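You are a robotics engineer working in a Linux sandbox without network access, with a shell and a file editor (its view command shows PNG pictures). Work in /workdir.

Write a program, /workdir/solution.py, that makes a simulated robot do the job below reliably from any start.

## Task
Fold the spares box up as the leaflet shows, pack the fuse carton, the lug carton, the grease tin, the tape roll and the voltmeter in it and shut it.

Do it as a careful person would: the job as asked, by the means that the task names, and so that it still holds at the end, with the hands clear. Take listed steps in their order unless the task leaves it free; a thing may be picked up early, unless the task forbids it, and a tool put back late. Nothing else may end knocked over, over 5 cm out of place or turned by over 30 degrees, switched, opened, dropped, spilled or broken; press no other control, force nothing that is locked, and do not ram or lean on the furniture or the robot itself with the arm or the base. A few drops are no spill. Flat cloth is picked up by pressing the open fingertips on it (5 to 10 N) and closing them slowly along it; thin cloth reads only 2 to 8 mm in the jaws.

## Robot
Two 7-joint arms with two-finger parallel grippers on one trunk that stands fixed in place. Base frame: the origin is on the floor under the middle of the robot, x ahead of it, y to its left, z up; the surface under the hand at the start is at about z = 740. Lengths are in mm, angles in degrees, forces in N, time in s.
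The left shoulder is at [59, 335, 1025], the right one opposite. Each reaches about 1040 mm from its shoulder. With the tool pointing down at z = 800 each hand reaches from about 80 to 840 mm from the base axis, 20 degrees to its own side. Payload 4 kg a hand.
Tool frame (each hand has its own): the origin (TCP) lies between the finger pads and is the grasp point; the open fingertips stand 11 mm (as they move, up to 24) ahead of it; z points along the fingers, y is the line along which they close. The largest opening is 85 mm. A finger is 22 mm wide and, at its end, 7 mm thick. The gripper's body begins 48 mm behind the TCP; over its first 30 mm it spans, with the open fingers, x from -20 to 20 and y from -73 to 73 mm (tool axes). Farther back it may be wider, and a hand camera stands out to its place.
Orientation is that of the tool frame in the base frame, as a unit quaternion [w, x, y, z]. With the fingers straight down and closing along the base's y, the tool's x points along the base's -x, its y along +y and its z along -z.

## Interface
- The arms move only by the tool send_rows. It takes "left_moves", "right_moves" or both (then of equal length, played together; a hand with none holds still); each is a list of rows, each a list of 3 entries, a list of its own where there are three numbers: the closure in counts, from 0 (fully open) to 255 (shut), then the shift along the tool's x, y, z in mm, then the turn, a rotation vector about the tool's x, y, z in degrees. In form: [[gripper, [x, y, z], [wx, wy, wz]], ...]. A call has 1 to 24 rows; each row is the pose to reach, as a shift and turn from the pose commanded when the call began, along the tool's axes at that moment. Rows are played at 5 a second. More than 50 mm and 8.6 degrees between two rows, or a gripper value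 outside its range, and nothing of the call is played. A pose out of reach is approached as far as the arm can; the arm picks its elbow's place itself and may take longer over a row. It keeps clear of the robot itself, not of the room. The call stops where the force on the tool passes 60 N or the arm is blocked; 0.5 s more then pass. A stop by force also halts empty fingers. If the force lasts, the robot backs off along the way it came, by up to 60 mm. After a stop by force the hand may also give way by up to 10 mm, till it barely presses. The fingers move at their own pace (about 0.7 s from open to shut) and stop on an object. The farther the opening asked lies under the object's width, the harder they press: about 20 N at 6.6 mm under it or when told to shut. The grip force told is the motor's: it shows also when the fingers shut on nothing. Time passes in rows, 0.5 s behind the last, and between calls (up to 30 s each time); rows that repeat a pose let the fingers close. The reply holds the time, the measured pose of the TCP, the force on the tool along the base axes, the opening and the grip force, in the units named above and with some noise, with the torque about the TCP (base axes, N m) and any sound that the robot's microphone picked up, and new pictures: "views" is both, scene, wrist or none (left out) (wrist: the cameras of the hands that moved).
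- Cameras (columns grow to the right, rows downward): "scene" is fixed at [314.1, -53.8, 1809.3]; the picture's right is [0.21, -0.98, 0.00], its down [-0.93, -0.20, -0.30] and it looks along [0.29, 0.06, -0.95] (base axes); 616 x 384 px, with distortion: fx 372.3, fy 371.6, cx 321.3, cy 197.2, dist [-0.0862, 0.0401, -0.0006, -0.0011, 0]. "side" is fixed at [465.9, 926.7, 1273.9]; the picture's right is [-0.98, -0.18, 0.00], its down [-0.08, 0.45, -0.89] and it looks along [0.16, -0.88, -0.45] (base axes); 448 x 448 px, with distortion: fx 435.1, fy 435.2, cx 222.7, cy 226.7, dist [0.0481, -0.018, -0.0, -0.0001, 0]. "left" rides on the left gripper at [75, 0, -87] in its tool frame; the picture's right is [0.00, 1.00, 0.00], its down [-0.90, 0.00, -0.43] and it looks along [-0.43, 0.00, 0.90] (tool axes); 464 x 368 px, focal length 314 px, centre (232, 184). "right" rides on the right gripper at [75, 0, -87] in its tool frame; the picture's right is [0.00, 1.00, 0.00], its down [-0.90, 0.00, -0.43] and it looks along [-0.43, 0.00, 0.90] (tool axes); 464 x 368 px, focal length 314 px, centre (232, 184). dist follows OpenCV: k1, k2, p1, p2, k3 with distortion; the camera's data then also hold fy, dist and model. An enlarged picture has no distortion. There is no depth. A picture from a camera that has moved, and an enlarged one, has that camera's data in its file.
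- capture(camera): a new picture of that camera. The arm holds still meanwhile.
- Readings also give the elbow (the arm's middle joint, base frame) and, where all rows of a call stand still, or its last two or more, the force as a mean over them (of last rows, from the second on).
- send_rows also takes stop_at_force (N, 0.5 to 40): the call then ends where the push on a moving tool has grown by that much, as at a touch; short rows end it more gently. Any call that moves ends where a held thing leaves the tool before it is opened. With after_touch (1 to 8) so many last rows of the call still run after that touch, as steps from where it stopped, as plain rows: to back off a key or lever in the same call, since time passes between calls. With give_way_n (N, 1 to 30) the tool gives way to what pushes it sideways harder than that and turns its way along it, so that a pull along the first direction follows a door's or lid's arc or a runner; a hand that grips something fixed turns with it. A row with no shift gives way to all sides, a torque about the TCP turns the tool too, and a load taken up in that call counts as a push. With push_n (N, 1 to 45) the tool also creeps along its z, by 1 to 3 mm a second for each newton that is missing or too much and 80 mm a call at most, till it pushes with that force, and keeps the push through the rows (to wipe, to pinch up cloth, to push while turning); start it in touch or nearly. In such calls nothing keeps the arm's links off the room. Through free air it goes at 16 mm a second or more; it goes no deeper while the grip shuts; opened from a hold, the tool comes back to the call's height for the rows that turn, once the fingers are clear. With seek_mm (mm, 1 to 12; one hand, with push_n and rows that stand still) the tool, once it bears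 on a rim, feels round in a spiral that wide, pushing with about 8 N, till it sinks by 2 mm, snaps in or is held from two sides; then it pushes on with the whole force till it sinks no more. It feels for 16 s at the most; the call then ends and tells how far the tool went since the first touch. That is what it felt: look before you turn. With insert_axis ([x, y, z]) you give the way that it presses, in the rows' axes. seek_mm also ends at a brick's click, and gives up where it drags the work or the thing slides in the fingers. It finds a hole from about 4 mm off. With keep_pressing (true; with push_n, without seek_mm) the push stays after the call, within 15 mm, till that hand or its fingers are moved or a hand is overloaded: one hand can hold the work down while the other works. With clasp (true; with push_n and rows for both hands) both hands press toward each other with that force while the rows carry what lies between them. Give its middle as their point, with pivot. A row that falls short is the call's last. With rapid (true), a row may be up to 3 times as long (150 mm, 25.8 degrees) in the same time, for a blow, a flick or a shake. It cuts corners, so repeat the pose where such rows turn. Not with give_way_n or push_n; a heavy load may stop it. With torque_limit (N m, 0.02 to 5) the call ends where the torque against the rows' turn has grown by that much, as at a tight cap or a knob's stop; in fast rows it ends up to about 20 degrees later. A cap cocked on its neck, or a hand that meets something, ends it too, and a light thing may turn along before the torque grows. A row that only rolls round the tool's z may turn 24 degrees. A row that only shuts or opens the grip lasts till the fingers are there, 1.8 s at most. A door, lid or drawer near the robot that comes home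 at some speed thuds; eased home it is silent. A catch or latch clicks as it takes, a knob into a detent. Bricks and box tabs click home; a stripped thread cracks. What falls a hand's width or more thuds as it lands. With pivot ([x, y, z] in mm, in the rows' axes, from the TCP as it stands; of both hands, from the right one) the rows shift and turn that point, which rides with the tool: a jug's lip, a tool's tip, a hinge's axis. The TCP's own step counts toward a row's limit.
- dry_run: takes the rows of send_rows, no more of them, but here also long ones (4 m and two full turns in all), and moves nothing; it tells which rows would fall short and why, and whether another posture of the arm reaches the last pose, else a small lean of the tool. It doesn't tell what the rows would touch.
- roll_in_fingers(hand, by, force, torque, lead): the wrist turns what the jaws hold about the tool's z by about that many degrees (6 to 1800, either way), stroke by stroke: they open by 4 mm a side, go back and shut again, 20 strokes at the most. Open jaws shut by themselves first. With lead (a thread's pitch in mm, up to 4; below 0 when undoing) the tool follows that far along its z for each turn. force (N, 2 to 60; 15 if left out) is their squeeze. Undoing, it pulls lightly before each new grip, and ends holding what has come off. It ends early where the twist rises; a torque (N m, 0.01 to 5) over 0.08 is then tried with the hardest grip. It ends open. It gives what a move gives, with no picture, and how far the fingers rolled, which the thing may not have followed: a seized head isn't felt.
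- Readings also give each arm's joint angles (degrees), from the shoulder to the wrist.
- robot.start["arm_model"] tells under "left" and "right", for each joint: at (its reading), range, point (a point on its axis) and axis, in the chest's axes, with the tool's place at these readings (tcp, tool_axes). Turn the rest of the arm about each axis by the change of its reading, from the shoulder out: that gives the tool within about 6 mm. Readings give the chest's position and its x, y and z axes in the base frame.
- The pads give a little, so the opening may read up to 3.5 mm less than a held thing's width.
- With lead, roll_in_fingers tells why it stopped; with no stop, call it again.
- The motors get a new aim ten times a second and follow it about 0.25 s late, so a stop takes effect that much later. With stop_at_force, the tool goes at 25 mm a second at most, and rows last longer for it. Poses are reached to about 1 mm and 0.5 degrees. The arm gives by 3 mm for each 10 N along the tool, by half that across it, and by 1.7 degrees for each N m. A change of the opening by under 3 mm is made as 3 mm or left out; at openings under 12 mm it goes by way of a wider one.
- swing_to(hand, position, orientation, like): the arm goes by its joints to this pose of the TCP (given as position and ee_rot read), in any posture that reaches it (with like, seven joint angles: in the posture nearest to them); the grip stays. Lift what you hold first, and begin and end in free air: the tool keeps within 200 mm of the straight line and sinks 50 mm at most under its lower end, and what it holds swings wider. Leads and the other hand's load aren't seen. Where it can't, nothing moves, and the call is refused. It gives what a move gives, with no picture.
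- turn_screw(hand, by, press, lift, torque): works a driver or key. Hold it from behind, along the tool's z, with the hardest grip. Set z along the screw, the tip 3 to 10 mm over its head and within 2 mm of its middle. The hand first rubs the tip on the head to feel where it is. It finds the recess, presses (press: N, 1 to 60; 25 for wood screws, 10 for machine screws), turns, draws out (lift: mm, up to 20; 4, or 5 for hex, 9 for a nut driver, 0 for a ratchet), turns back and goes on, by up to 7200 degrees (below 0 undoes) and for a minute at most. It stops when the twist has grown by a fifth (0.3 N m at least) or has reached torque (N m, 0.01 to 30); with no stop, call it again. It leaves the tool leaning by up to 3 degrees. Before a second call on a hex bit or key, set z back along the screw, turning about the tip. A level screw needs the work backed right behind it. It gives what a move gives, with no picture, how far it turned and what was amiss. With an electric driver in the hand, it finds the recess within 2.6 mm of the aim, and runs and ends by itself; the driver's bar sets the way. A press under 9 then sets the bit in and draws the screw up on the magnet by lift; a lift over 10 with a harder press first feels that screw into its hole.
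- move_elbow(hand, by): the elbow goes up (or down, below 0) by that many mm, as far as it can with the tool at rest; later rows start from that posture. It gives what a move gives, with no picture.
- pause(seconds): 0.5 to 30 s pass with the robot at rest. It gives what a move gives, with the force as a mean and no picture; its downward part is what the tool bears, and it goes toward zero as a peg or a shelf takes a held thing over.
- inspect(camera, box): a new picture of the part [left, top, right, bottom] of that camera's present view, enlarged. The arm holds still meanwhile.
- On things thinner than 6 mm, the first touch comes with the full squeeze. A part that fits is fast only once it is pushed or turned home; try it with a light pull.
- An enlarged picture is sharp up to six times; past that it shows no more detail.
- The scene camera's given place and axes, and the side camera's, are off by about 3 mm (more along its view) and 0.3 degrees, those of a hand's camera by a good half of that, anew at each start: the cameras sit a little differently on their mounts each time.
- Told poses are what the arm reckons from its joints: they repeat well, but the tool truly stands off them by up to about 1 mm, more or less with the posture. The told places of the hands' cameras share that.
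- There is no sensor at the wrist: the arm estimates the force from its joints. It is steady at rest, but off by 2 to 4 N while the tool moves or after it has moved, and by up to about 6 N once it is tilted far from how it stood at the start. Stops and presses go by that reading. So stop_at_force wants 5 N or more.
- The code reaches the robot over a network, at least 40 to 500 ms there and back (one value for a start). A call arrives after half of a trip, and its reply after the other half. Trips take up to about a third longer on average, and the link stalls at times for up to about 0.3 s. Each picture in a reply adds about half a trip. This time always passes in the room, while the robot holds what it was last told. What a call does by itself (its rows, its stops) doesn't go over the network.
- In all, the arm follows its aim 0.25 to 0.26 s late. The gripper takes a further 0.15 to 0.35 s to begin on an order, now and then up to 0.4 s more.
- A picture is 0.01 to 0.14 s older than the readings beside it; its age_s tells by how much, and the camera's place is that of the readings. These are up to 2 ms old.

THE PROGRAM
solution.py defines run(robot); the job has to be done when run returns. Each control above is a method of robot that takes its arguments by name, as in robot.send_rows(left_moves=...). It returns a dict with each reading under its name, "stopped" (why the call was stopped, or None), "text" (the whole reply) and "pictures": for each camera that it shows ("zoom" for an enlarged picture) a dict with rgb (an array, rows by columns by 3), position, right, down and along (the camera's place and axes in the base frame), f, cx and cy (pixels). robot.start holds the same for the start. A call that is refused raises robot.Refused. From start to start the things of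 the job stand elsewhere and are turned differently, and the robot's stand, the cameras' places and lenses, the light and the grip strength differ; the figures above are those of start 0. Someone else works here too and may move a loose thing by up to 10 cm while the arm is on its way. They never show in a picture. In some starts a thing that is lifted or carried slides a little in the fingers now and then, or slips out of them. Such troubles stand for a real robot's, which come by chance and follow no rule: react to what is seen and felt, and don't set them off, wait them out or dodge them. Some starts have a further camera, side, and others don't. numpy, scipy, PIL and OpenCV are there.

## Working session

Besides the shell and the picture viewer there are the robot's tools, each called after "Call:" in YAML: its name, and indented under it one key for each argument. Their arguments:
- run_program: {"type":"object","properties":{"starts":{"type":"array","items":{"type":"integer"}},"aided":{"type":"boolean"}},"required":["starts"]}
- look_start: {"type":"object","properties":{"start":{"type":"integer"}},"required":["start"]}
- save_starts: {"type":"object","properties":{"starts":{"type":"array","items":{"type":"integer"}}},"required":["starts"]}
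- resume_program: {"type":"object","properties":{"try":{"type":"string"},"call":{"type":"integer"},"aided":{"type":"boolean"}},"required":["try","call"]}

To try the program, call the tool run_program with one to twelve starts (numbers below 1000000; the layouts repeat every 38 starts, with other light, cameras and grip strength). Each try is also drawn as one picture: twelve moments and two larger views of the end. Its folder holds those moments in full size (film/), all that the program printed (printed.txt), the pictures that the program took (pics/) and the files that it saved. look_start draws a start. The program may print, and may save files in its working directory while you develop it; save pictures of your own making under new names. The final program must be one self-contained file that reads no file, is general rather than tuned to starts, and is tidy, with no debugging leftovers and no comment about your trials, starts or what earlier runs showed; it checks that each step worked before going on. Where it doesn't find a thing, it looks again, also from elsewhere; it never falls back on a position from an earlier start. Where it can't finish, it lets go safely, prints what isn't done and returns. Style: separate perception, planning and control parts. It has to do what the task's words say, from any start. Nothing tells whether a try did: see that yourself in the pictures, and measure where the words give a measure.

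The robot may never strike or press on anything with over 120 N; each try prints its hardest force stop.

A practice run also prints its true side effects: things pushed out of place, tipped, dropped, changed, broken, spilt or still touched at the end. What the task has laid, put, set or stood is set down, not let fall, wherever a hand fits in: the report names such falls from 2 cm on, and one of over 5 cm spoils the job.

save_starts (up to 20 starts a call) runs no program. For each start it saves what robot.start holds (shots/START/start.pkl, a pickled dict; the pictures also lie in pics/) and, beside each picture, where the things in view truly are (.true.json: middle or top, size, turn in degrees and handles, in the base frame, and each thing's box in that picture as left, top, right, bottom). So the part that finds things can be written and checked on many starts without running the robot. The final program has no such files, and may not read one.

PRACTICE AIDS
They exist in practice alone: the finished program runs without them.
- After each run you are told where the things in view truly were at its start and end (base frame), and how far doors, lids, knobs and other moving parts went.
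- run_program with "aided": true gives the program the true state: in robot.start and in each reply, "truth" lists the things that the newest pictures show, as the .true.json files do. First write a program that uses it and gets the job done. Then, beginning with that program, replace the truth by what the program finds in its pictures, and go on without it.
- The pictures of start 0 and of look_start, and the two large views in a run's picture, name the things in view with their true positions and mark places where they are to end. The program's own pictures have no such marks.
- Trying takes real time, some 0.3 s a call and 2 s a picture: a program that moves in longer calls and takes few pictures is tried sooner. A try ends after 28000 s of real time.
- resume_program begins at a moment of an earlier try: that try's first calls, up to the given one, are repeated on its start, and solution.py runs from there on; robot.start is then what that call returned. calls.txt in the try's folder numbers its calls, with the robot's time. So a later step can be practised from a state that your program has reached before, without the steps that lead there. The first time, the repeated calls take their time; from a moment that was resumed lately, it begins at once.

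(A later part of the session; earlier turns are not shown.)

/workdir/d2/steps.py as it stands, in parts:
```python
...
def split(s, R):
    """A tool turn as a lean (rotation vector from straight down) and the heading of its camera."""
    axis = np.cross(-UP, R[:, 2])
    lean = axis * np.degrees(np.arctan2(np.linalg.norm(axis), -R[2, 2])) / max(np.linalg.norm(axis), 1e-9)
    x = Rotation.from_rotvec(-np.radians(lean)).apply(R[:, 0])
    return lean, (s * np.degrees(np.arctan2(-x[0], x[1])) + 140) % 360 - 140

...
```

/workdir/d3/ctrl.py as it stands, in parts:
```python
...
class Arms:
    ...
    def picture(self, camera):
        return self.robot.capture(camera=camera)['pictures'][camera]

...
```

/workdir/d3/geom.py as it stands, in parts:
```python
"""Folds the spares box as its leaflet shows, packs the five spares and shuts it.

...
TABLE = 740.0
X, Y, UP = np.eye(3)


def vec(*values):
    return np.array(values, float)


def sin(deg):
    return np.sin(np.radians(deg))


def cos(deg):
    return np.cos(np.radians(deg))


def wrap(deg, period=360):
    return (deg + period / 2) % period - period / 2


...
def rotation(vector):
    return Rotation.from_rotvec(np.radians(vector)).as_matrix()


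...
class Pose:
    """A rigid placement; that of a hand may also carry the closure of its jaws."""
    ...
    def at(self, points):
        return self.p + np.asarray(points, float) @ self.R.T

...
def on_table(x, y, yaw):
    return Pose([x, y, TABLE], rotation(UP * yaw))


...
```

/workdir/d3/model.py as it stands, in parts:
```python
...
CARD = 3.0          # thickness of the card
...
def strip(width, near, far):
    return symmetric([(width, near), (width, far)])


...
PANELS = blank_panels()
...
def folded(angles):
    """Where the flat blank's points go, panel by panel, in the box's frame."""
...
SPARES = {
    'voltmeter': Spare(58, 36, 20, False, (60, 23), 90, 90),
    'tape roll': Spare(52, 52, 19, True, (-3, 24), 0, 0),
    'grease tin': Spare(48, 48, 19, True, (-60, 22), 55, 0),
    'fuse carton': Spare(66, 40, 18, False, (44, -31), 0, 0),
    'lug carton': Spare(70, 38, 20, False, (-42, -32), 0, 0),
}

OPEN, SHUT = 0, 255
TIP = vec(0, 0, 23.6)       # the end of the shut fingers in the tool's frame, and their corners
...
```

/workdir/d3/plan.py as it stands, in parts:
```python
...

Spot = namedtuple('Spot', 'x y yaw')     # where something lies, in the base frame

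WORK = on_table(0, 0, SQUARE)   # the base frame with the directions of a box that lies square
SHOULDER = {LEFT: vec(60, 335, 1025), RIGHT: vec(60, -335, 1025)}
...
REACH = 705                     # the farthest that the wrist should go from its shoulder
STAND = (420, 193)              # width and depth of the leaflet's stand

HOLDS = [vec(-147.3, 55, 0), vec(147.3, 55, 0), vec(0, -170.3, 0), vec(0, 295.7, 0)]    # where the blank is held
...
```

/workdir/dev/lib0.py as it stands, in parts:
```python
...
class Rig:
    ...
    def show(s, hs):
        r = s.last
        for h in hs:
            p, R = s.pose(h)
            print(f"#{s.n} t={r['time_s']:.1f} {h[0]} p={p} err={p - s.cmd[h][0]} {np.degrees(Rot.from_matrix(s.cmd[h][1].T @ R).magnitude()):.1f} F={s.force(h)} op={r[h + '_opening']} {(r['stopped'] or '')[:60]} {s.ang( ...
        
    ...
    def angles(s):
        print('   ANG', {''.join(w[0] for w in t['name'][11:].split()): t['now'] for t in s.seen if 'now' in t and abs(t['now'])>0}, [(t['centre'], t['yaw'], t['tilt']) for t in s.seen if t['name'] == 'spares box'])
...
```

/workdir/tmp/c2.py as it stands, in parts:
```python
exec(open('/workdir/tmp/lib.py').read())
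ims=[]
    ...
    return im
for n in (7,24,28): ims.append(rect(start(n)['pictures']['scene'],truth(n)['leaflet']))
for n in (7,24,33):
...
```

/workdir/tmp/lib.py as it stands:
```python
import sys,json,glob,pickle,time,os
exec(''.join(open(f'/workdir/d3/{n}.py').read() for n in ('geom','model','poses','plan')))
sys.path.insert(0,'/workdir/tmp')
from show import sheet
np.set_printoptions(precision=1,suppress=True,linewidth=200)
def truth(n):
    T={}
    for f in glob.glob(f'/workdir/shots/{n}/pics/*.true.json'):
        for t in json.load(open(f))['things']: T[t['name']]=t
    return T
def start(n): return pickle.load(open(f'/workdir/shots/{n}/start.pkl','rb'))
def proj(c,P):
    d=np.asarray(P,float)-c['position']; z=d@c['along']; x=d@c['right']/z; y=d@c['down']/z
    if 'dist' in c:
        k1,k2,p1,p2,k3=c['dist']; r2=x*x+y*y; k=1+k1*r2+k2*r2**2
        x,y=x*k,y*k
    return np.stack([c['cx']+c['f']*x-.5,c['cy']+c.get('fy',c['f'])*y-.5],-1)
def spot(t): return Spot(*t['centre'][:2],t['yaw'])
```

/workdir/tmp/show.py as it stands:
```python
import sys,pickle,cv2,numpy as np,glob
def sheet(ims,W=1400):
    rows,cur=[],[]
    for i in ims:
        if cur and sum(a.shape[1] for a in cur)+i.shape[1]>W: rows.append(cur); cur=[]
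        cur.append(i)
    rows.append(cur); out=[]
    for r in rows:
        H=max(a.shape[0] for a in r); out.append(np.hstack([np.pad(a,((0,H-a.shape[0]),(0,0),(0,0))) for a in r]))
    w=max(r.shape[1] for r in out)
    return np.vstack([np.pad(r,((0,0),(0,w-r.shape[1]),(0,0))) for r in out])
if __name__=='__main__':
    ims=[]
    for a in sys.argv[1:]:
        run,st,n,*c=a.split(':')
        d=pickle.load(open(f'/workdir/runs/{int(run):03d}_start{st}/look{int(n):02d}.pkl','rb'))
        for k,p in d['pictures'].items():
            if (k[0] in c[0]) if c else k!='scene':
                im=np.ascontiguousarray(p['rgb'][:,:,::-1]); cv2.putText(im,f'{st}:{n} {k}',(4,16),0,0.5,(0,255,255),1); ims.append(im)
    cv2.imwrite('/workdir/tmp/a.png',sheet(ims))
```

View /workdir/tmp/a.png

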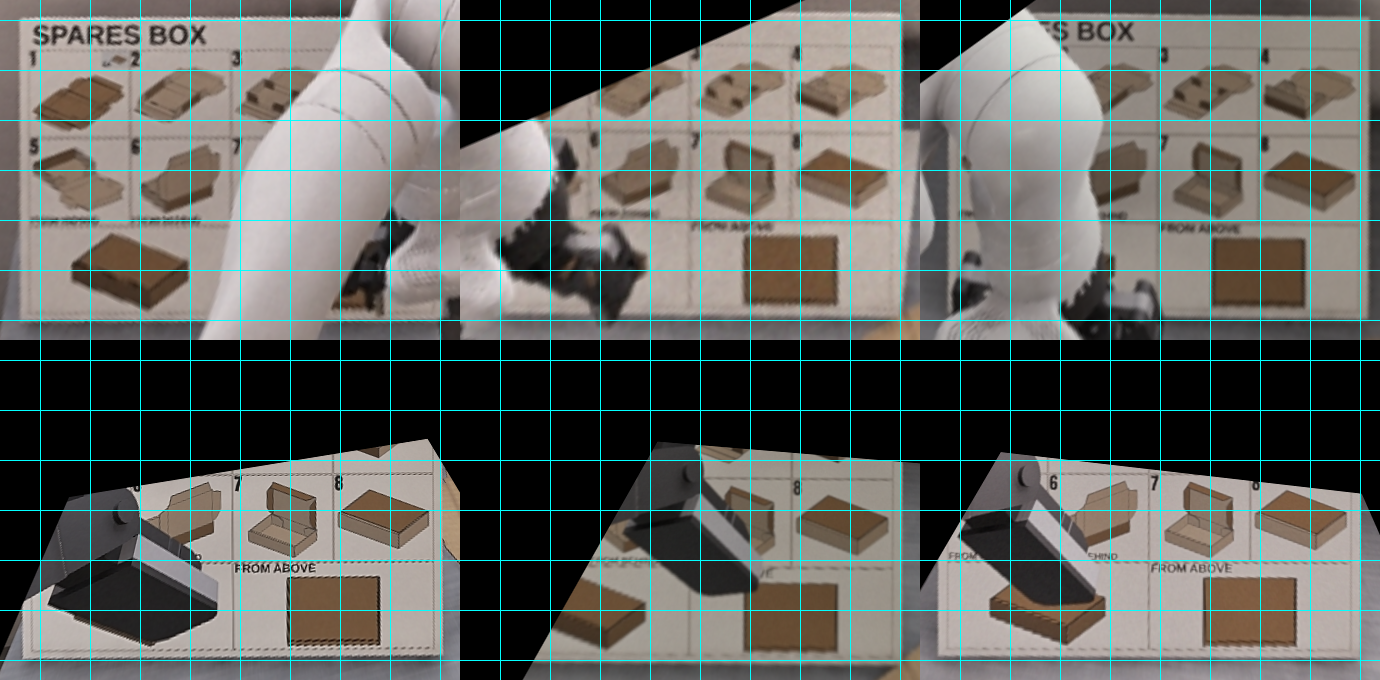

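```bash
cd /workdir; python - <<'EOF'
p='d3/plan.py'; s=open(p).read()
s=s.replace("Spot = namedtuple('Spot', 'x y yaw')     # where something lies, in the base frame\n\n","")
s=s.replace("STAND = (420, 193)              # width and depth of the leaflet's stand\n","")
open(p,'w').write(s)
p='d3/geom.py'; s=open(p).read()
s=s.replace("X, Y, UP = np.eye(3)\n","X, Y, UP = np.eye(3)\nSpot = namedtuple('Spot', 'x y yaw')     # where something lies, in the base frame\n")
open(p,'w').write(s)
p='d3/model.py'; s=open(p).read()
s=s.replace("OPEN, SHUT = 0, 255","""# The leaflet's stand: its width and depth, its sheet's lean, and the dark drawings low on the sheet.
# Its frame has the origin at the right end of the front edge, with x along that edge.
STAND = (420, 193)
SHEET_LEAN = 30
DRAWINGS = [[(60, 15), (153, 15), (153, 84), (60, 84)],
            [(253, 52), (330, 85), (369, 50), (369, 40), (293, 14), (253, 42)],
            [(12, 148), (70, 170), (102, 140), (102, 130), (42, 110), (12, 137)]]

OPEN, SHUT = 0, 255""")
open(p,'w').write(s)
EOF
cat > d3/see.py <<'EOF'


# ======================================================================== perception

# The left finger's outline in its hand's picture, shut and fully open.
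FINGER = {0: [(234, 203), (210, 203), (192, 226), (184, 280), (118, 280), (-10, 352), (-10, 380), (234, 380)],
          85: [(132, 222), (94, 222), (66, 246), (34, 282), (-10, 300), (-10, 352), (-10, 380), (112, 380)]}


def ramp(value, doubtful, sure):
    return np.clip((value - doubtful) / (sure - doubtful), -1, 1)


class View:
    """A picture with its camera, and for each kind of thing the evidence of each pixel, from -1 to 1."""

    def __init__(self, picture, opening=None):
        rgb, self.f = picture['rgb'], picture['f']
        self.centre = vec(picture['cx'], picture['cy']) - 0.5
        self.camera = Pose(picture['position'], np.column_stack([picture[k] for k in ('right', 'down', 'along')]))
        if 'dist' in picture:
            given, wanted = (np.array([[self.f, 0, self.centre[0]], [0, fy, self.centre[1]], [0, 0, 1]])
                             for fy in (picture['fy'], self.f))
            rgb = cv2.undistort(rgb, given, vec(*picture['dist']), None, wanted)
        self.clear = np.ones(rgb.shape[:2], np.uint8)
        if opening is not None:
            finger = FINGER[0] + np.subtract(FINGER[85], FINGER[0]) * np.clip(opening / 85, 0, 1)
            for outline in (finger, finger * (-1, 1) + (rgb.shape[1], 0)):
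                cv2.fillPoly(self.clear, [np.int32(outline)], 0)
        self.evidence = {kind: np.float32(e * self.clear) for kind, e in self.classify(rgb).items()}

    def classify(self, rgb):
        """Colours are judged against the grey table, which takes out the light and the camera's cast."""
        r, g, b = cv2.split(np.log(cv2.GaussianBlur(np.float32(rgb), (0, 0), 0.8) + 8))
        warm, green, light = r - b, g - (r + b) / 2, (r + g + b) / 3
        grey = (self.clear > 0) & (abs(warm) < 0.22) & (abs(green) < 0.12) & (light > 4)
        if grey.sum() < 200:
            grey = self.clear > 0
        else:
            warm, green = warm - np.median(warm[grey]), green - np.median(green[grey])
        dark = np.median(light[grey]) - light
        return {
            'card': ramp(warm, 0.19, 0.3) * (abs(green - 0.03) < 0.15) * (warm > -0.3),
            'fuse carton': np.minimum(ramp(green, 0.17, 0.24), ramp(warm, 0.35, 0.5)),
            'lug carton': np.minimum(ramp(warm, -0.3, -0.45), ramp(green, 0.15, 0.05)),
            'grease tin': np.minimum(ramp(green, 0.2, 0.3), ramp(warm, 0.2, 0.1)),
            'tape roll': np.minimum(ramp(green, -0.25, -0.35), ramp(warm, 0.35, 0.5)),
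            'voltmeter': np.minimum(ramp(dark, 0.6, 0.8), ramp(abs(warm - 0.03), 0.33, 0.23)),
        }

    def pixels(self, points):
        local = (points - self.camera.p) @ self.camera.R
        return self.centre + self.f * local[..., :2] / np.maximum(local[..., 2:], 20)

    def on_plane(self, pixels, height):
        rays = np.column_stack([(pixels - self.centre) / self.f, np.ones(len(pixels))]) @ self.camera.R.T
        return self.camera.p + rays * (TABLE + height - self.camera.p[2]) / np.minimum(rays[:, 2:], -0.05)

    def sample(self, evidence, points):
        column, row = np.moveaxis(np.rint(self.pixels(points)).astype(int) + 1, -1, 0)
        framed = np.pad(evidence, 1)
        return framed[row.clip(0, framed.shape[0] - 1), column.clip(0, framed.shape[1] - 1)]

    def silhouette(self, solids):
        """The pixels that convex solids cover; each is given by its corners."""
        mask = np.zeros_like(self.clear)
        for corners in solids:
            cv2.fillConvexPoly(mask, cv2.convexHull(np.int32(self.pixels(corners) * 16)), 1, shift=4)
        return mask


def covered(sights, solids):
    """The evidence within the solids' silhouettes; a sight is a view with one of its maps of evidence."""
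    return sum(cv2.sumElems(cv2.copyTo(evidence, view.silhouette(solids)))[0] for view, evidence in sights)


def agreement(sights, solids):
    """How well the evidence bears out both sides of the solids' outline, from -1 to 1."""
    total, count, disc = 0, 60, cv2.getStructuringElement(cv2.MORPH_ELLIPSE, (11, 11))
    for view, evidence in sights:
        mask = view.silhouette(solids)
        band = (cv2.morphologyEx(mask, cv2.MORPH_GRADIENT, disc) * view.clear) > 0
        total, count = total + (evidence * (2.0 * mask - 1))[band].sum(), count + band.sum()
    return total / count


def climb(score, values, units, first=8):
    """Pattern search for the values with the highest score."""
    values, step = np.array(values, float), first
    best = score(values)
    while step > 0.2:
        before = values
        for move in np.diag(units) * step:
            for trial in (values + move, values - move):
                result = score(trial)
                if result > best:
                    values, best = trial, result
                    break
        if values is before:
            step /= 2
        elif (result := score(2 * values - before)) > best:
            values, best = 2 * values - before, result
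    return values


def search(sights, points, weights, xs, ys, yaws):
    """For each yaw, the best score and spot on a grid for a pattern of weighted points."""
    places = np.array([(x, y, TABLE) for x in xs for y in ys])
    results = []
    for yaw in yaws:
        world = places[:, None] + points @ rotation(UP * yaw).T
        scores = sum(view.sample(evidence, world) for view, evidence in sights) @ weights
        results.append((scores.max(), Spot(*places[scores.argmax(), :2], yaw)))
    return sorted(results, reverse=True)


def pattern(outlines, step, margin):
    """Points of a plane in and round the outlines, with weights that add up to 1 within and to -1 without."""
    corners = np.concatenate(outlines)
    grid = np.array(list(itertools.product(*(np.arange(low - margin, high + margin, step)
                                             for low, high in zip(corners.min(axis=0), corners.max(axis=0))))))
    depth = np.array([max(cv2.pointPolygonTest(np.float32(outline), tuple(point), True) for outline in outlines)
                      for point in grid])
    within, without = depth >= 0, (depth < 0) & (depth > -margin)
    return grid[within | without], (within / within.sum() - without / without.sum())[within | without]


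def prism(outline, low, high):
    return np.array([(x, y, z) for z in (low, high) for x, y in outline])


SLABS = {name: prism(panel.outline, 0, CARD) for name, panel in PANELS.items()}


def box_solids(spot, angles):
    frame = on_table(*spot)
    return [(frame * pose).at(SLABS[name]) for name, pose in folded(angles).items()]


def fit_box(views, spot, angles, free=(), first=8):
    """The box's spot and the angles of the free creases, sought near the given ones, and how well they fit."""
    sights = [(view, view.evidence['card']) for view in views]
    expected = np.array([angles.get(name, 0) for name in free], float)

    def state(values):
        return Spot(*values[:3]), {**angles, **dict(zip(free, values[3:]))}

    def score(values):
        return covered(sights, box_solids(*state(values))) - 2 * np.abs(values[3:] - expected).sum()
    units = [1, 1, 0.4] + [1] * len(free)
    values = climb(score, [*spot, *expected], units, first)
    if free:
        before = values
        for k in list(range(3, len(values))) * 2:
            trials = [values] + [np.r_[values[:k], angle, values[k + 1:]] for angle in range(-15, 121, 15)]
            values = max(trials, key=score)
        if values is not before:
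            values = climb(score, values, units, first)
    return *state(values), agreement(sights, box_solids(*state(values)))


def find_blank(views, close_views):
    """The flat blank, wherever it lies and however it is turned."""
    points, weights = pattern([panel.outline for panel in PANELS.values()], 32, 40)
    sights = [(view, cv2.blur(view.evidence['card'], (9, 9))) for view in views]
    found = search(sights, np.pad(points, ((0, 0), (0, 1))), weights, range(250, 900, 25), range(-450, 451, 25), range(0, 360, 10))
    best = found[0][1]
    reverse = next(spot for _, spot in found if abs(wrap(spot.yaw - best.yaw)) > 135)
    spot = max((fit_box(views, spot, {}) for spot in (best, reverse)), key=lambda fit: fit[2])[0]
    spot, _, quality = fit_box(close_views, spot, {})
    return spot if quality > 0.5 else None


def find_stand(views, box_parts):
    """The leaflet's stand, by the drawings on its sheet."""
    flat, weights = pattern(DRAWINGS, 12, 16)
    points = np.column_stack([flat[:, 0], -sin(SHEET_LEAN) * flat[:, 1], cos(SHEET_LEAN) * flat[:, 1]])
    sights = [(view, cv2.blur(view.evidence['card'] * (1 - view.silhouette(box_parts)), (3, 3))) for view in views]
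    _, spot = search(sights, points, weights, range(520, 950, 16), range(-700, 500, 16), range(45, 136, 9))[0]
    near = np.arange(-24, 25, 4)
    score, spot = search(sights, points, weights, spot.x + near, spot.y + near, spot.yaw + near / 2)[0]
    return spot if score > 0.8 else None


def spare_solid(name, spot, floor):
    """What shows in a spare's colour: its body, but of the tin only the label."""
    spare = SPARES[name]
    outline = strip(spare.length / 2, -spare.width / 2, spare.width / 2)
    label = name == 'grease tin'
    if spare.round:
        outline = [(spare.length / 2 - 2 * label) * vec(cos(a), sin(a)) for a in range(0, 360, 15)]
    return on_table(*spot).at(prism(outline, floor + label * spare.height, floor + spare.height))


def patches(view, name, height):
    """Patches of a spare's colour and of about its size: their evidence with the holes filled, and their spots."""
    spare, evidence = SPARES[name], view.evidence[name]
    mask = cv2.morphologyEx(np.uint8(evidence > 0), cv2.MORPH_CLOSE, np.ones((3, 3), np.uint8))
    for contour in cv2.findContours(mask, cv2.RETR_EXTERNAL, cv2.CHAIN_APPROX_NONE)[0]:
        if len(contour) < 25:
            continue
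        (x, y), sizes, turn = cv2.minAreaRect(np.float32(view.on_plane(contour[:, 0], height)[:, :2]))
        filled = cv2.fillConvexPoly(np.zeros_like(mask), cv2.convexHull(contour), 1)
        core = cv2.erode(filled, np.ones((3, 3), np.uint8)) > 0
        has_display = name != 'voltmeter' or (core & (evidence < -0.5)).sum() > 0.15 * filled.sum()
        if has_display and 0.35 < sizes[0] * sizes[1] / (spare.length * spare.width) < 2.6:
            yield np.where(core, np.float32(1), evidence), Spot(x, y, turn + 90 * (sizes[1] > sizes[0]))


def find_spare(view, name, floor=0):
    """The spot of a spare that stands at that height, and how well it fits; None if it doesn't show."""
    fits = []
    for evidence, spot in patches(view, name, floor + 0.7 * SPARES[name].height):
        sights = [(view, evidence)]
        units = [1, 1, 0 if SPARES[name].round else 2]
        spot = Spot(*climb(lambda values: covered(sights, [spare_solid(name, values, floor)]), spot, units, 2))
        fits.append((agreement(sights, [spare_solid(name, spot, floor)]), spot))
    return max(fits, default=(0, None))
EOF
sed -i "s/('geom','model','poses','plan')/('geom','model','see','poses','plan')/" tmp/lib.py
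cat > tmp/e1.py <<'EOF'
exec(open('/workdir/tmp/lib.py').read())
E={}
for n in map(int,sys.argv[1:]):
    T=truth(n); st=start(n); t0=time.process_time()
    V={c:View(st['pictures'][c],None if c=='scene' else 85) for c in ('left','right','scene')}
    b=find_blank(list(V.values()),[V['left'],V['right']]); t1=time.process_time(); tb=spot(T['spares box'])
    q=b and fit_box([V['left'],V['right']],b,{})[2]
    s=find_stand(list(V.values()),box_solids(b or tb,{})); t2=time.process_time()
    out=f"{n} B{b and np.round([b.x-tb.x,b.y-tb.y,wrap(b.yaw-tb.yaw)],1)} q{q or 0:.2f} S{s and np.round(s)}"
    if 'leaflet' in T and s:
        t=T['leaflet']; ts=Spot(*on_table(*t['centre'][:2],t['yaw']).at([210,-96.5,0])[:2],t['yaw']+180); out+=f" dS{np.round(np.subtract(s,ts))}"
    for k in SPARES:
        out+=' |'
        for c,v in V.items():
            q,p=find_spare(v,k); ts=spot(T[k])
            if p:
                e=np.hypot(p.x-ts.x,p.y-ts.y); E.setdefault((k,c=='scene'),[]).append((q,e,0 if SPARES[k].round else abs(wrap(p.yaw-ts.yaw,180))))
                out+=c[0]+(f'({q:.2f},{e:.0f})' if e>(12 if c=='scene' else 5) or q<0.4 else '')
    print(out,f'{t1-t0:.1f} {t2-t1:.1f} {time.process_time()-t2:.1f}')
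for k,v in E.items():
    v=np.array(v); g=v[v[:,1]<25]; print(k,len(v),len(g),'q',np.round(np.percentile(g[:,0],[0,10,50]),2).tolist(),'err',np.percentile(g[:,1],[50,90,100]),'yaw',np.percentile(g[:,2],[50,90,100]))
EOF
python tmp/e1.py $(seq 0 37)
```

```text
Traceback (most recent call last):
  File "/workdir/tmp/e1.py", line 8, in <module>
    s=find_stand(list(V.values()),box_solids(b or tb,{})); t2=time.process_time()
  File "<string>", line 356, in find_stand
  File "<string>", line 302, in pattern
  File "<string>", line 302, in <genexpr>
cv2.error: OpenCV(4.12.0) :-1: error: (-5:Bad argument) in function 'pointPolygonTest'
> Overload resolution failed:
>  - Can't parse 'pt'. Sequence item with index 0 has a wrong type
>  - Can't parse 'pt'. Sequence item with index 0 has a wrong type
```

```bash
cd /workdir; ls; ls d3 tmp runs | head -120; wc -l d3/*.py
```

```text
d2
d3
dev
pics
runs
shots
solution.py
start0
tmp
d3:
ctrl.py
dbg.py
fold.py
geom.py
job.py
mk.py
mock.py
model.py
plan.py
poses.py
see.py
trueeyes.py

runs:
003_start0
004_start4
005_start4
006_start4
007_start4
008_start4
009_start4
010_start4
011_start4
012_start4
013_start4
014_start4
015_start4
016_start4
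017_start4
018_start4
019_start4
020_start4
021_start4
022_start4
023_start4
024_start4
025_start4
026_start4
027_start4
028_start4
029_start0
029_start24
029_start4
030_start0
030_start24
030_start4
031_start23
031_start24
031_start33
031_start4
031_start7

tmp:
a.png
blank.png
c1.py
c2.py
e1.py
geo.py
lib.py
m0.png
m18.png
m2.sh
m27.png
m36.png
m9.png
mont.py
p1.txt
p2.txt
pack.py
rect.py
show.py
stitch.py
t1.py
t2.py
t3.py
t4.py
   98 d3/ctrl.py
   27 d3/dbg.py
  240 d3/fold.py
   83 d3/geom.py
  194 d3/job.py
    3 d3/mk.py
   76 d3/mock.py
   97 d3/model.py
  144 d3/plan.py
   81 d3/poses.py
  218 d3/see.py
   30 d3/trueeyes.py
 1291 total
```

```bash
cd /workdir; cat d3/geom.py d3/model.py
```

```text
"""Folds the spares box as its leaflet shows, packs the five spares and shuts it.

Parts: geometry, models, perception, planning, control, and the job itself.
Lengths are in mm and angles in degrees. The box's frame has its origin on the table under
the middle of the base, y toward the lid, x to the right and z up.
"""
import itertools
import re
from collections import namedtuple

import cv2
import numpy as np
from scipy import ndimage
from scipy.spatial.transform import Rotation

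# ======================================================================== geometry

LEFT, RIGHT = -1, 1
NAME = {LEFT: 'left', RIGHT: 'right'}
TABLE = 740.0
X, Y, UP = np.eye(3)
Spot = namedtuple('Spot', 'x y yaw')     # where something lies, in the base frame


def vec(*values):
    return np.array(values, float)


def sin(deg):
    return np.sin(np.radians(deg))


def cos(deg):
    return np.cos(np.radians(deg))


def wrap(deg, period=360):
    return (deg + period / 2) % period - period / 2


def span(first, last, step):
    return np.linspace(first, last, 1 + max(1, int(np.ceil(abs(last - first) / step))))


def rotation(vector):
    return Rotation.from_rotvec(np.radians(vector)).as_matrix()


def rotvec(R):
    return np.degrees(Rotation.from_matrix(R).as_rotvec())


class Pose:
    """A rigid placement; that of a hand may also carry the closure of its jaws."""

    def __init__(self, p, R, grip=None):
        self.p, self.R, self.grip = np.asarray(p, float), R, grip

    def __mul__(self, other):
        return Pose(self.at(other.p), self.R @ other.R, other.grip)

    def inverse(self):
        return Pose(-self.R.T @ self.p, self.R.T)

    def at(self, points):
        return self.p + np.asarray(points, float) @ self.R.T

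    def shifted(self, *step):
        return Pose(self.p + np.ravel(step), self.R, self.grip)

    def gripping(self, grip):
        return Pose(self.p, self.R, grip)


def on_table(x, y, yaw):
    return Pose([x, y, TABLE], rotation(UP * yaw))


def hinged(point, axis, angle):
    """The motion that turns space about an axis through a point."""
    R = rotation(np.asarray(axis, float) * angle)
    return Pose(point - R @ np.asarray(point, float), R)


# ======================================================================== models

CARD = 3.0          # thickness of the card
SIDE = 101.5        # the creases round the base lie at x = +-SIDE and y = +-END
END = 74.0
RIM = 48.3          # height of the rolled front wall
LID_CREASE = 119.1
FLAP_CREASE = 256.8
WING_CREASE = 97.0
MIDDLE = vec(0, 61, 0)      # middle of the flat blank
SQUARE = -90.0              # the yaw at which the lid points away from the robot

Panel = namedtuple('Panel', 'parent crease flat outline')


def symmetric(half):
    return half + [(-x, y) for x, y in reversed(half)]


def strip(width, near, far):
    return symmetric([(width, near), (width, far)])


def blank_panels():
    """Each panel with its parent, a point of its crease, the way it lies from there, and its flat outline."""
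    panels = {
        'base': Panel(None, None, None, strip(SIDE, -END, END)),
        'front wall': Panel('base', (0, -END), -Y, strip(103.3, -END, -119.3)),
        'wall top': Panel('front wall', (0, -119.3), -Y, strip(99, -119.3, -125.9)),
        'inner wall': Panel('wall top', (0, -125.9), -Y, symmetric(
            [(99, -125.9), (96, -170.3), (73, -170.3), (71, -173.3), (39, -173.3), (37, -170.3)])),
        'back wall': Panel('base', (0, END), Y, strip(101.8, END, LID_CREASE)),
        'lid': Panel('back wall', (0, LID_CREASE), Y, strip(98, LID_CREASE, 258)),
        'lid flap': Panel('lid', (0, FLAP_CREASE), Y, symmetric([(92.8, FLAP_CREASE), (80.7, 295.7)])),
    }
    for s, name in NAME.items():
        def mirrored(*points):
            return [(s * x, y) for x, y in points]
        panels[name + ' side'] = Panel('base', (s * SIDE, 0), s * X, mirrored(
            (SIDE, -71), (147.3, -71), (147.3, 71), (SIDE, 71)))
        panels[name + ' front ear'] = Panel(name + ' side', (0, -70.7), -Y, mirrored(
            (105.2, -70.7), (145.7, -70.7), (145.7, -109.5), (135.5, -130), (105.2, -130)))
        panels[name + ' back ear'] = Panel(name + ' side', (0, 70.5), Y, mirrored(
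            (105.2, 70.5), (145.7, 70.5), (145.7, 104), (135.5, 124.3), (105.2, 124.3)))
        panels[name + ' lid wing'] = Panel('lid', (s * WING_CREASE, 0), s * X, mirrored(
            (97, 126.5), (104, 128), (115, 134), (125, 146), (134.8, 165), (134.8, 237), (97, 251.9)))
    return panels


PANELS = blank_panels()
CREASES = [name for name in PANELS if name != 'base']


def folded(angles):
    """Where the flat blank's points go, panel by panel, in the box's frame."""
    poses = {'base': Pose(np.zeros(3), np.eye(3))}
    for name in CREASES:
        parent, crease, flat, _ = PANELS[name]
        poses[name] = poses[parent]
        if angles.get(name):
            poses[name] = poses[parent] * hinged(vec(*crease, CARD / 2), np.cross(flat, UP), angles[name])
    return poses


# A spare's size, its place and yaw in the box, and the jaws' direction from its length; in packing order.
Spare = namedtuple('Spare', 'length width height round place yaw jaws')
SPARES = {
    'voltmeter': Spare(58, 36, 20, False, (60, 23), 90, 90),
    'tape roll': Spare(52, 52, 19, True, (-3, 24), 0, 0),
    'grease tin': Spare(48, 48, 19, True, (-60, 22), 55, 0),
    'fuse carton': Spare(66, 40, 18, False, (44, -31), 0, 0),
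    'lug carton': Spare(70, 38, 20, False, (-42, -32), 0, 0),
}

# The leaflet's stand: its width and depth, its sheet's lean, and the dark drawings low on the sheet.
# Its frame has the origin at the right end of the front edge, with x along that edge.
STAND = (420, 193)
SHEET_LEAN = 30
DRAWINGS = [[(60, 15), (153, 15), (153, 84), (60, 84)],
            [(253, 52), (330, 85), (369, 50), (369, 40), (293, 14), (253, 42)],
            [(12, 148), (70, 170), (102, 140), (102, 130), (42, 110), (12, 137)]]

OPEN, SHUT = 0, 255
TIP = vec(0, 0, 23.6)       # the end of the shut fingers in the tool's frame, and their corners
TIP_CORNERS = np.array([[x, y, z] for x in (-11, 11) for y, z in ((-13, 18), (-4.3, 23.6), (4.3, 23.6), (13, 18))])
INWARD, AWAY, OUTWARD = 90, 0, -90      # where a hand's camera faces


def closure(opening):
    return SHUT if opening <= 0 else int(round((85 - opening) * 3))


def tip_depth(opening):
    """How far the fingertips stand ahead of the TCP at this opening."""
    return np.sqrt(57 ** 2 - (opening / 2 - 6.4) ** 2) - 33
```

```bash
cd /workdir; cat d3/see.py; cat tmp/e1.py; cat tmp/lib.py
```

```text
# ======================================================================== perception

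# The left finger's outline in its hand's picture, shut and fully open.
FINGER = {0: [(234, 203), (210, 203), (192, 226), (184, 280), (118, 280), (-10, 352), (-10, 380), (234, 380)],
          85: [(132, 222), (94, 222), (66, 246), (34, 282), (-10, 300), (-10, 352), (-10, 380), (112, 380)]}


def ramp(value, doubtful, sure):
    return np.clip((value - doubtful) / (sure - doubtful), -1, 1)


class View:
    """A picture with its camera, and for each kind of thing the evidence of each pixel, from -1 to 1."""

    def __init__(self, picture, opening=None):
        rgb, self.f = picture['rgb'], picture['f']
        self.centre = vec(picture['cx'], picture['cy']) - 0.5
        self.camera = Pose(picture['position'], np.column_stack([picture[k] for k in ('right', 'down', 'along')]))
        if 'dist' in picture:
            given, wanted = (np.array([[self.f, 0, self.centre[0]], [0, fy, self.centre[1]], [0, 0, 1]])
                             for fy in (picture['fy'], self.f))
            rgb = cv2.undistort(rgb, given, vec(*picture['dist']), None, wanted)
        self.clear = np.ones(rgb.shape[:2], np.uint8)
        if opening is not None:
            finger = FINGER[0] + np.subtract(FINGER[85], FINGER[0]) * np.clip(opening / 85, 0, 1)
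            for outline in (finger, finger * (-1, 1) + (rgb.shape[1], 0)):
                cv2.fillPoly(self.clear, [np.int32(outline)], 0)
        self.evidence = {kind: np.float32(e * self.clear) for kind, e in self.classify(rgb).items()}

    def classify(self, rgb):
        """Colours are judged against the grey table, which takes out the light and the camera's cast."""
        r, g, b = cv2.split(np.log(cv2.GaussianBlur(np.float32(rgb), (0, 0), 0.8) + 8))
        warm, green, light = r - b, g - (r + b) / 2, (r + g + b) / 3
        grey = (self.clear > 0) & (abs(warm) < 0.22) & (abs(green) < 0.12) & (light > 4)
        if grey.sum() < 200:
            grey = self.clear > 0
        else:
            warm, green = warm - np.median(warm[grey]), green - np.median(green[grey])
        dark = np.median(light[grey]) - light
        return {
            'card': ramp(warm, 0.19, 0.3) * (abs(green - 0.03) < 0.15) * (warm > -0.3),
            'fuse carton': np.minimum(ramp(green, 0.17, 0.24), ramp(warm, 0.35, 0.5)),
            'lug carton': np.minimum(ramp(warm, -0.3, -0.45), ramp(green, 0.15, 0.05)),
            'grease tin': np.minimum(ramp(green, 0.2, 0.3), ramp(warm, 0.2, 0.1)),
            'tape roll': np.minimum(ramp(green, -0.25, -0.35), ramp(warm, 0.35, 0.5)),
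            'voltmeter': np.minimum(ramp(dark, 0.6, 0.8), ramp(abs(warm - 0.03), 0.33, 0.23)),
        }

    def pixels(self, points):
        local = (points - self.camera.p) @ self.camera.R
        return self.centre + self.f * local[..., :2] / np.maximum(local[..., 2:], 20)

    def on_plane(self, pixels, height):
        rays = np.column_stack([(pixels - self.centre) / self.f, np.ones(len(pixels))]) @ self.camera.R.T
        return self.camera.p + rays * (TABLE + height - self.camera.p[2]) / np.minimum(rays[:, 2:], -0.05)

    def sample(self, evidence, points):
        column, row = np.moveaxis(np.rint(self.pixels(points)).astype(int) + 1, -1, 0)
        framed = np.pad(evidence, 1)
        return framed[row.clip(0, framed.shape[0] - 1), column.clip(0, framed.shape[1] - 1)]

    def silhouette(self, solids):
        """The pixels that convex solids cover; each is given by its corners."""
        mask = np.zeros_like(self.clear)
        for corners in solids:
            cv2.fillConvexPoly(mask, cv2.convexHull(np.int32(self.pixels(corners) * 16)), 1, shift=4)
        return mask


def covered(sights, solids):
    """The evidence within the solids' silhouettes; a sight is a view with one of its maps of evidence."""
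    return sum(cv2.sumElems(cv2.copyTo(evidence, view.silhouette(solids)))[0] for view, evidence in sights)


def agreement(sights, solids):
    """How well the evidence bears out both sides of the solids' outline, from -1 to 1."""
    total, count, disc = 0, 60, cv2.getStructuringElement(cv2.MORPH_ELLIPSE, (11, 11))
    for view, evidence in sights:
        mask = view.silhouette(solids)
        band = (cv2.morphologyEx(mask, cv2.MORPH_GRADIENT, disc) * view.clear) > 0
        total, count = total + (evidence * (2.0 * mask - 1))[band].sum(), count + band.sum()
    return total / count


def climb(score, values, units, first=8):
    """Pattern search for the values with the highest score."""
    values, step = np.array(values, float), first
    best = score(values)
    while step > 0.2:
        before = values
        for move in np.diag(units) * step:
            for trial in (values + move, values - move):
                result = score(trial)
                if result > best:
                    values, best = trial, result
                    break
        if values is before:
            step /= 2
        elif (result := score(2 * values - before)) > best:
            values, best = 2 * values - before, result
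    return values


def search(sights, points, weights, xs, ys, yaws):
    """For each yaw, the best score and spot on a grid for a pattern of weighted points."""
    places = np.array([(x, y, TABLE) for x in xs for y in ys])
    results = []
    for yaw in yaws:
        world = places[:, None] + points @ rotation(UP * yaw).T
        scores = sum(view.sample(evidence, world) for view, evidence in sights) @ weights
        results.append((scores.max(), Spot(*places[scores.argmax(), :2], yaw)))
    return sorted(results, reverse=True)


def pattern(outlines, step, margin):
    """Points of a plane in and round the outlines, with weights that add up to 1 within and to -1 without."""
    corners = np.concatenate(outlines)
    grid = np.array(list(itertools.product(*(np.arange(low - margin, high + margin, step)
                                             for low, high in zip(corners.min(axis=0), corners.max(axis=0))))))
    depth = np.array([max(cv2.pointPolygonTest(np.float32(outline), tuple(point), True) for outline in outlines)
                      for point in grid])
    within, without = depth >= 0, (depth < 0) & (depth > -margin)
    return grid[within | without], (within / within.sum() - without / without.sum())[within | without]


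def prism(outline, low, high):
    return np.array([(x, y, z) for z in (low, high) for x, y in outline])


SLABS = {name: prism(panel.outline, 0, CARD) for name, panel in PANELS.items()}


def box_solids(spot, angles):
    frame = on_table(*spot)
    return [(frame * pose).at(SLABS[name]) for name, pose in folded(angles).items()]


def fit_box(views, spot, angles, free=(), first=8):
    """The box's spot and the angles of the free creases, sought near the given ones, and how well they fit."""
    sights = [(view, view.evidence['card']) for view in views]
    expected = np.array([angles.get(name, 0) for name in free], float)

    def state(values):
        return Spot(*values[:3]), {**angles, **dict(zip(free, values[3:]))}

    def score(values):
        return covered(sights, box_solids(*state(values))) - 2 * np.abs(values[3:] - expected).sum()
    units = [1, 1, 0.4] + [1] * len(free)
    values = climb(score, [*spot, *expected], units, first)
    if free:
        before = values
        for k in list(range(3, len(values))) * 2:
            trials = [values] + [np.r_[values[:k], angle, values[k + 1:]] for angle in range(-15, 121, 15)]
            values = max(trials, key=score)
        if values is not before:
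            values = climb(score, values, units, first)
    return *state(values), agreement(sights, box_solids(*state(values)))


def find_blank(views, close_views):
    """The flat blank, wherever it lies and however it is turned."""
    points, weights = pattern([panel.outline for panel in PANELS.values()], 32, 40)
    sights = [(view, cv2.blur(view.evidence['card'], (9, 9))) for view in views]
    found = search(sights, np.pad(points, ((0, 0), (0, 1))), weights, range(250, 900, 25), range(-450, 451, 25), range(0, 360, 10))
    best = found[0][1]
    reverse = next(spot for _, spot in found if abs(wrap(spot.yaw - best.yaw)) > 135)
    spot = max((fit_box(views, spot, {}) for spot in (best, reverse)), key=lambda fit: fit[2])[0]
    spot, _, quality = fit_box(close_views, spot, {})
    return spot if quality > 0.5 else None


def find_stand(views, box_parts):
    """The leaflet's stand, by the drawings on its sheet."""
    flat, weights = pattern(DRAWINGS, 12, 16)
    points = np.column_stack([flat[:, 0], -sin(SHEET_LEAN) * flat[:, 1], cos(SHEET_LEAN) * flat[:, 1]])
    sights = [(view, cv2.blur(view.evidence['card'] * (1 - view.silhouette(box_parts)), (3, 3))) for view in views]
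    _, spot = search(sights, points, weights, range(520, 950, 16), range(-700, 500, 16), range(45, 136, 9))[0]
    near = np.arange(-24, 25, 4)
    score, spot = search(sights, points, weights, spot.x + near, spot.y + near, spot.yaw + near / 2)[0]
    return spot if score > 0.8 else None


def spare_solid(name, spot, floor):
    """What shows in a spare's colour: its body, but of the tin only the label."""
    spare = SPARES[name]
    outline = strip(spare.length / 2, -spare.width / 2, spare.width / 2)
    label = name == 'grease tin'
    if spare.round:
        outline = [(spare.length / 2 - 2 * label) * vec(cos(a), sin(a)) for a in range(0, 360, 15)]
    return on_table(*spot).at(prism(outline, floor + label * spare.height, floor + spare.height))


def patches(view, name, height):
    """Patches of a spare's colour and of about its size: their evidence with the holes filled, and their spots."""
    spare, evidence = SPARES[name], view.evidence[name]
    mask = cv2.morphologyEx(np.uint8(evidence > 0), cv2.MORPH_CLOSE, np.ones((3, 3), np.uint8))
    for contour in cv2.findContours(mask, cv2.RETR_EXTERNAL, cv2.CHAIN_APPROX_NONE)[0]:
        if len(contour) < 25:
            continue
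        (x, y), sizes, turn = cv2.minAreaRect(np.float32(view.on_plane(contour[:, 0], height)[:, :2]))
        filled = cv2.fillConvexPoly(np.zeros_like(mask), cv2.convexHull(contour), 1)
        core = cv2.erode(filled, np.ones((3, 3), np.uint8)) > 0
        has_display = name != 'voltmeter' or (core & (evidence < -0.5)).sum() > 0.15 * filled.sum()
        if has_display and 0.35 < sizes[0] * sizes[1] / (spare.length * spare.width) < 2.6:
            yield np.where(core, np.float32(1), evidence), Spot(x, y, turn + 90 * (sizes[1] > sizes[0]))


def find_spare(view, name, floor=0):
    """The spot of a spare that stands at that height, and how well it fits; None if it doesn't show."""
    fits = []
    for evidence, spot in patches(view, name, floor + 0.7 * SPARES[name].height):
        sights = [(view, evidence)]
        units = [1, 1, 0 if SPARES[name].round else 2]
        spot = Spot(*climb(lambda values: covered(sights, [spare_solid(name, values, floor)]), spot, units, 2))
        fits.append((agreement(sights, [spare_solid(name, spot, floor)]), spot))
    return max(fits, default=(0, None))
exec(open('/workdir/tmp/lib.py').read())
E={}
for n in map(int,sys.argv[1:]):
    T=truth(n); st=start(n); t0=time.process_time()
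    V={c:View(st['pictures'][c],None if c=='scene' else 85) for c in ('left','right','scene')}
    b=find_blank(list(V.values()),[V['left'],V['right']]); t1=time.process_time(); tb=spot(T['spares box'])
    q=b and fit_box([V['left'],V['right']],b,{})[2]
    s=find_stand(list(V.values()),box_solids(b or tb,{})); t2=time.process_time()
    out=f"{n} B{b and np.round([b.x-tb.x,b.y-tb.y,wrap(b.yaw-tb.yaw)],1)} q{q or 0:.2f} S{s and np.round(s)}"
    if 'leaflet' in T and s:
        t=T['leaflet']; ts=Spot(*on_table(*t['centre'][:2],t['yaw']).at([210,-96.5,0])[:2],t['yaw']+180); out+=f" dS{np.round(np.subtract(s,ts))}"
    for k in SPARES:
        out+=' |'
        for c,v in V.items():
            q,p=find_spare(v,k); ts=spot(T[k])
            if p:
                e=np.hypot(p.x-ts.x,p.y-ts.y); E.setdefault((k,c=='scene'),[]).append((q,e,0 if SPARES[k].round else abs(wrap(p.yaw-ts.yaw,180))))
                out+=c[0]+(f'({q:.2f},{e:.0f})' if e>(12 if c=='scene' else 5) or q<0.4 else '')
    print(out,f'{t1-t0:.1f} {t2-t1:.1f} {time.process_time()-t2:.1f}')
for k,v in E.items():
    v=np.array(v); g=v[v[:,1]<25]; print(k,len(v),len(g),'q',np.round(np.percentile(g[:,0],[0,10,50]),2).tolist(),'err',np.percentile(g[:,1],[50,90,100]),'yaw',np.percentile(g[:,2],[50,90,100]))
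import sys,json,glob,pickle,time,os
exec(''.join(open(f'/workdir/d3/{n}.py').read() for n in ('geom','model','see','poses','plan')))
sys.path.insert(0,'/workdir/tmp')
from show import sheet
np.set_printoptions(precision=1,suppress=True,linewidth=200)
def truth(n):
    T={}
    for f in glob.glob(f'/workdir/shots/{n}/pics/*.true.json'):
        for t in json.load(open(f))['things']: T[t['name']]=t
    return T
def start(n): return pickle.load(open(f'/workdir/shots/{n}/start.pkl','rb'))
def proj(c,P):
    d=np.asarray(P,float)-c['position']; z=d@c['along']; x=d@c['right']/z; y=d@c['down']/z
    if 'dist' in c:
        k1,k2,p1,p2,k3=c['dist']; r2=x*x+y*y; k=1+k1*r2+k2*r2**2
        x,y=x*k,y*k
    return np.stack([c['cx']+c['f']*x-.5,c['cy']+c.get('fy',c['f'])*y-.5],-1)
def spot(t): return Spot(*t['centre'][:2],t['yaw'])
```

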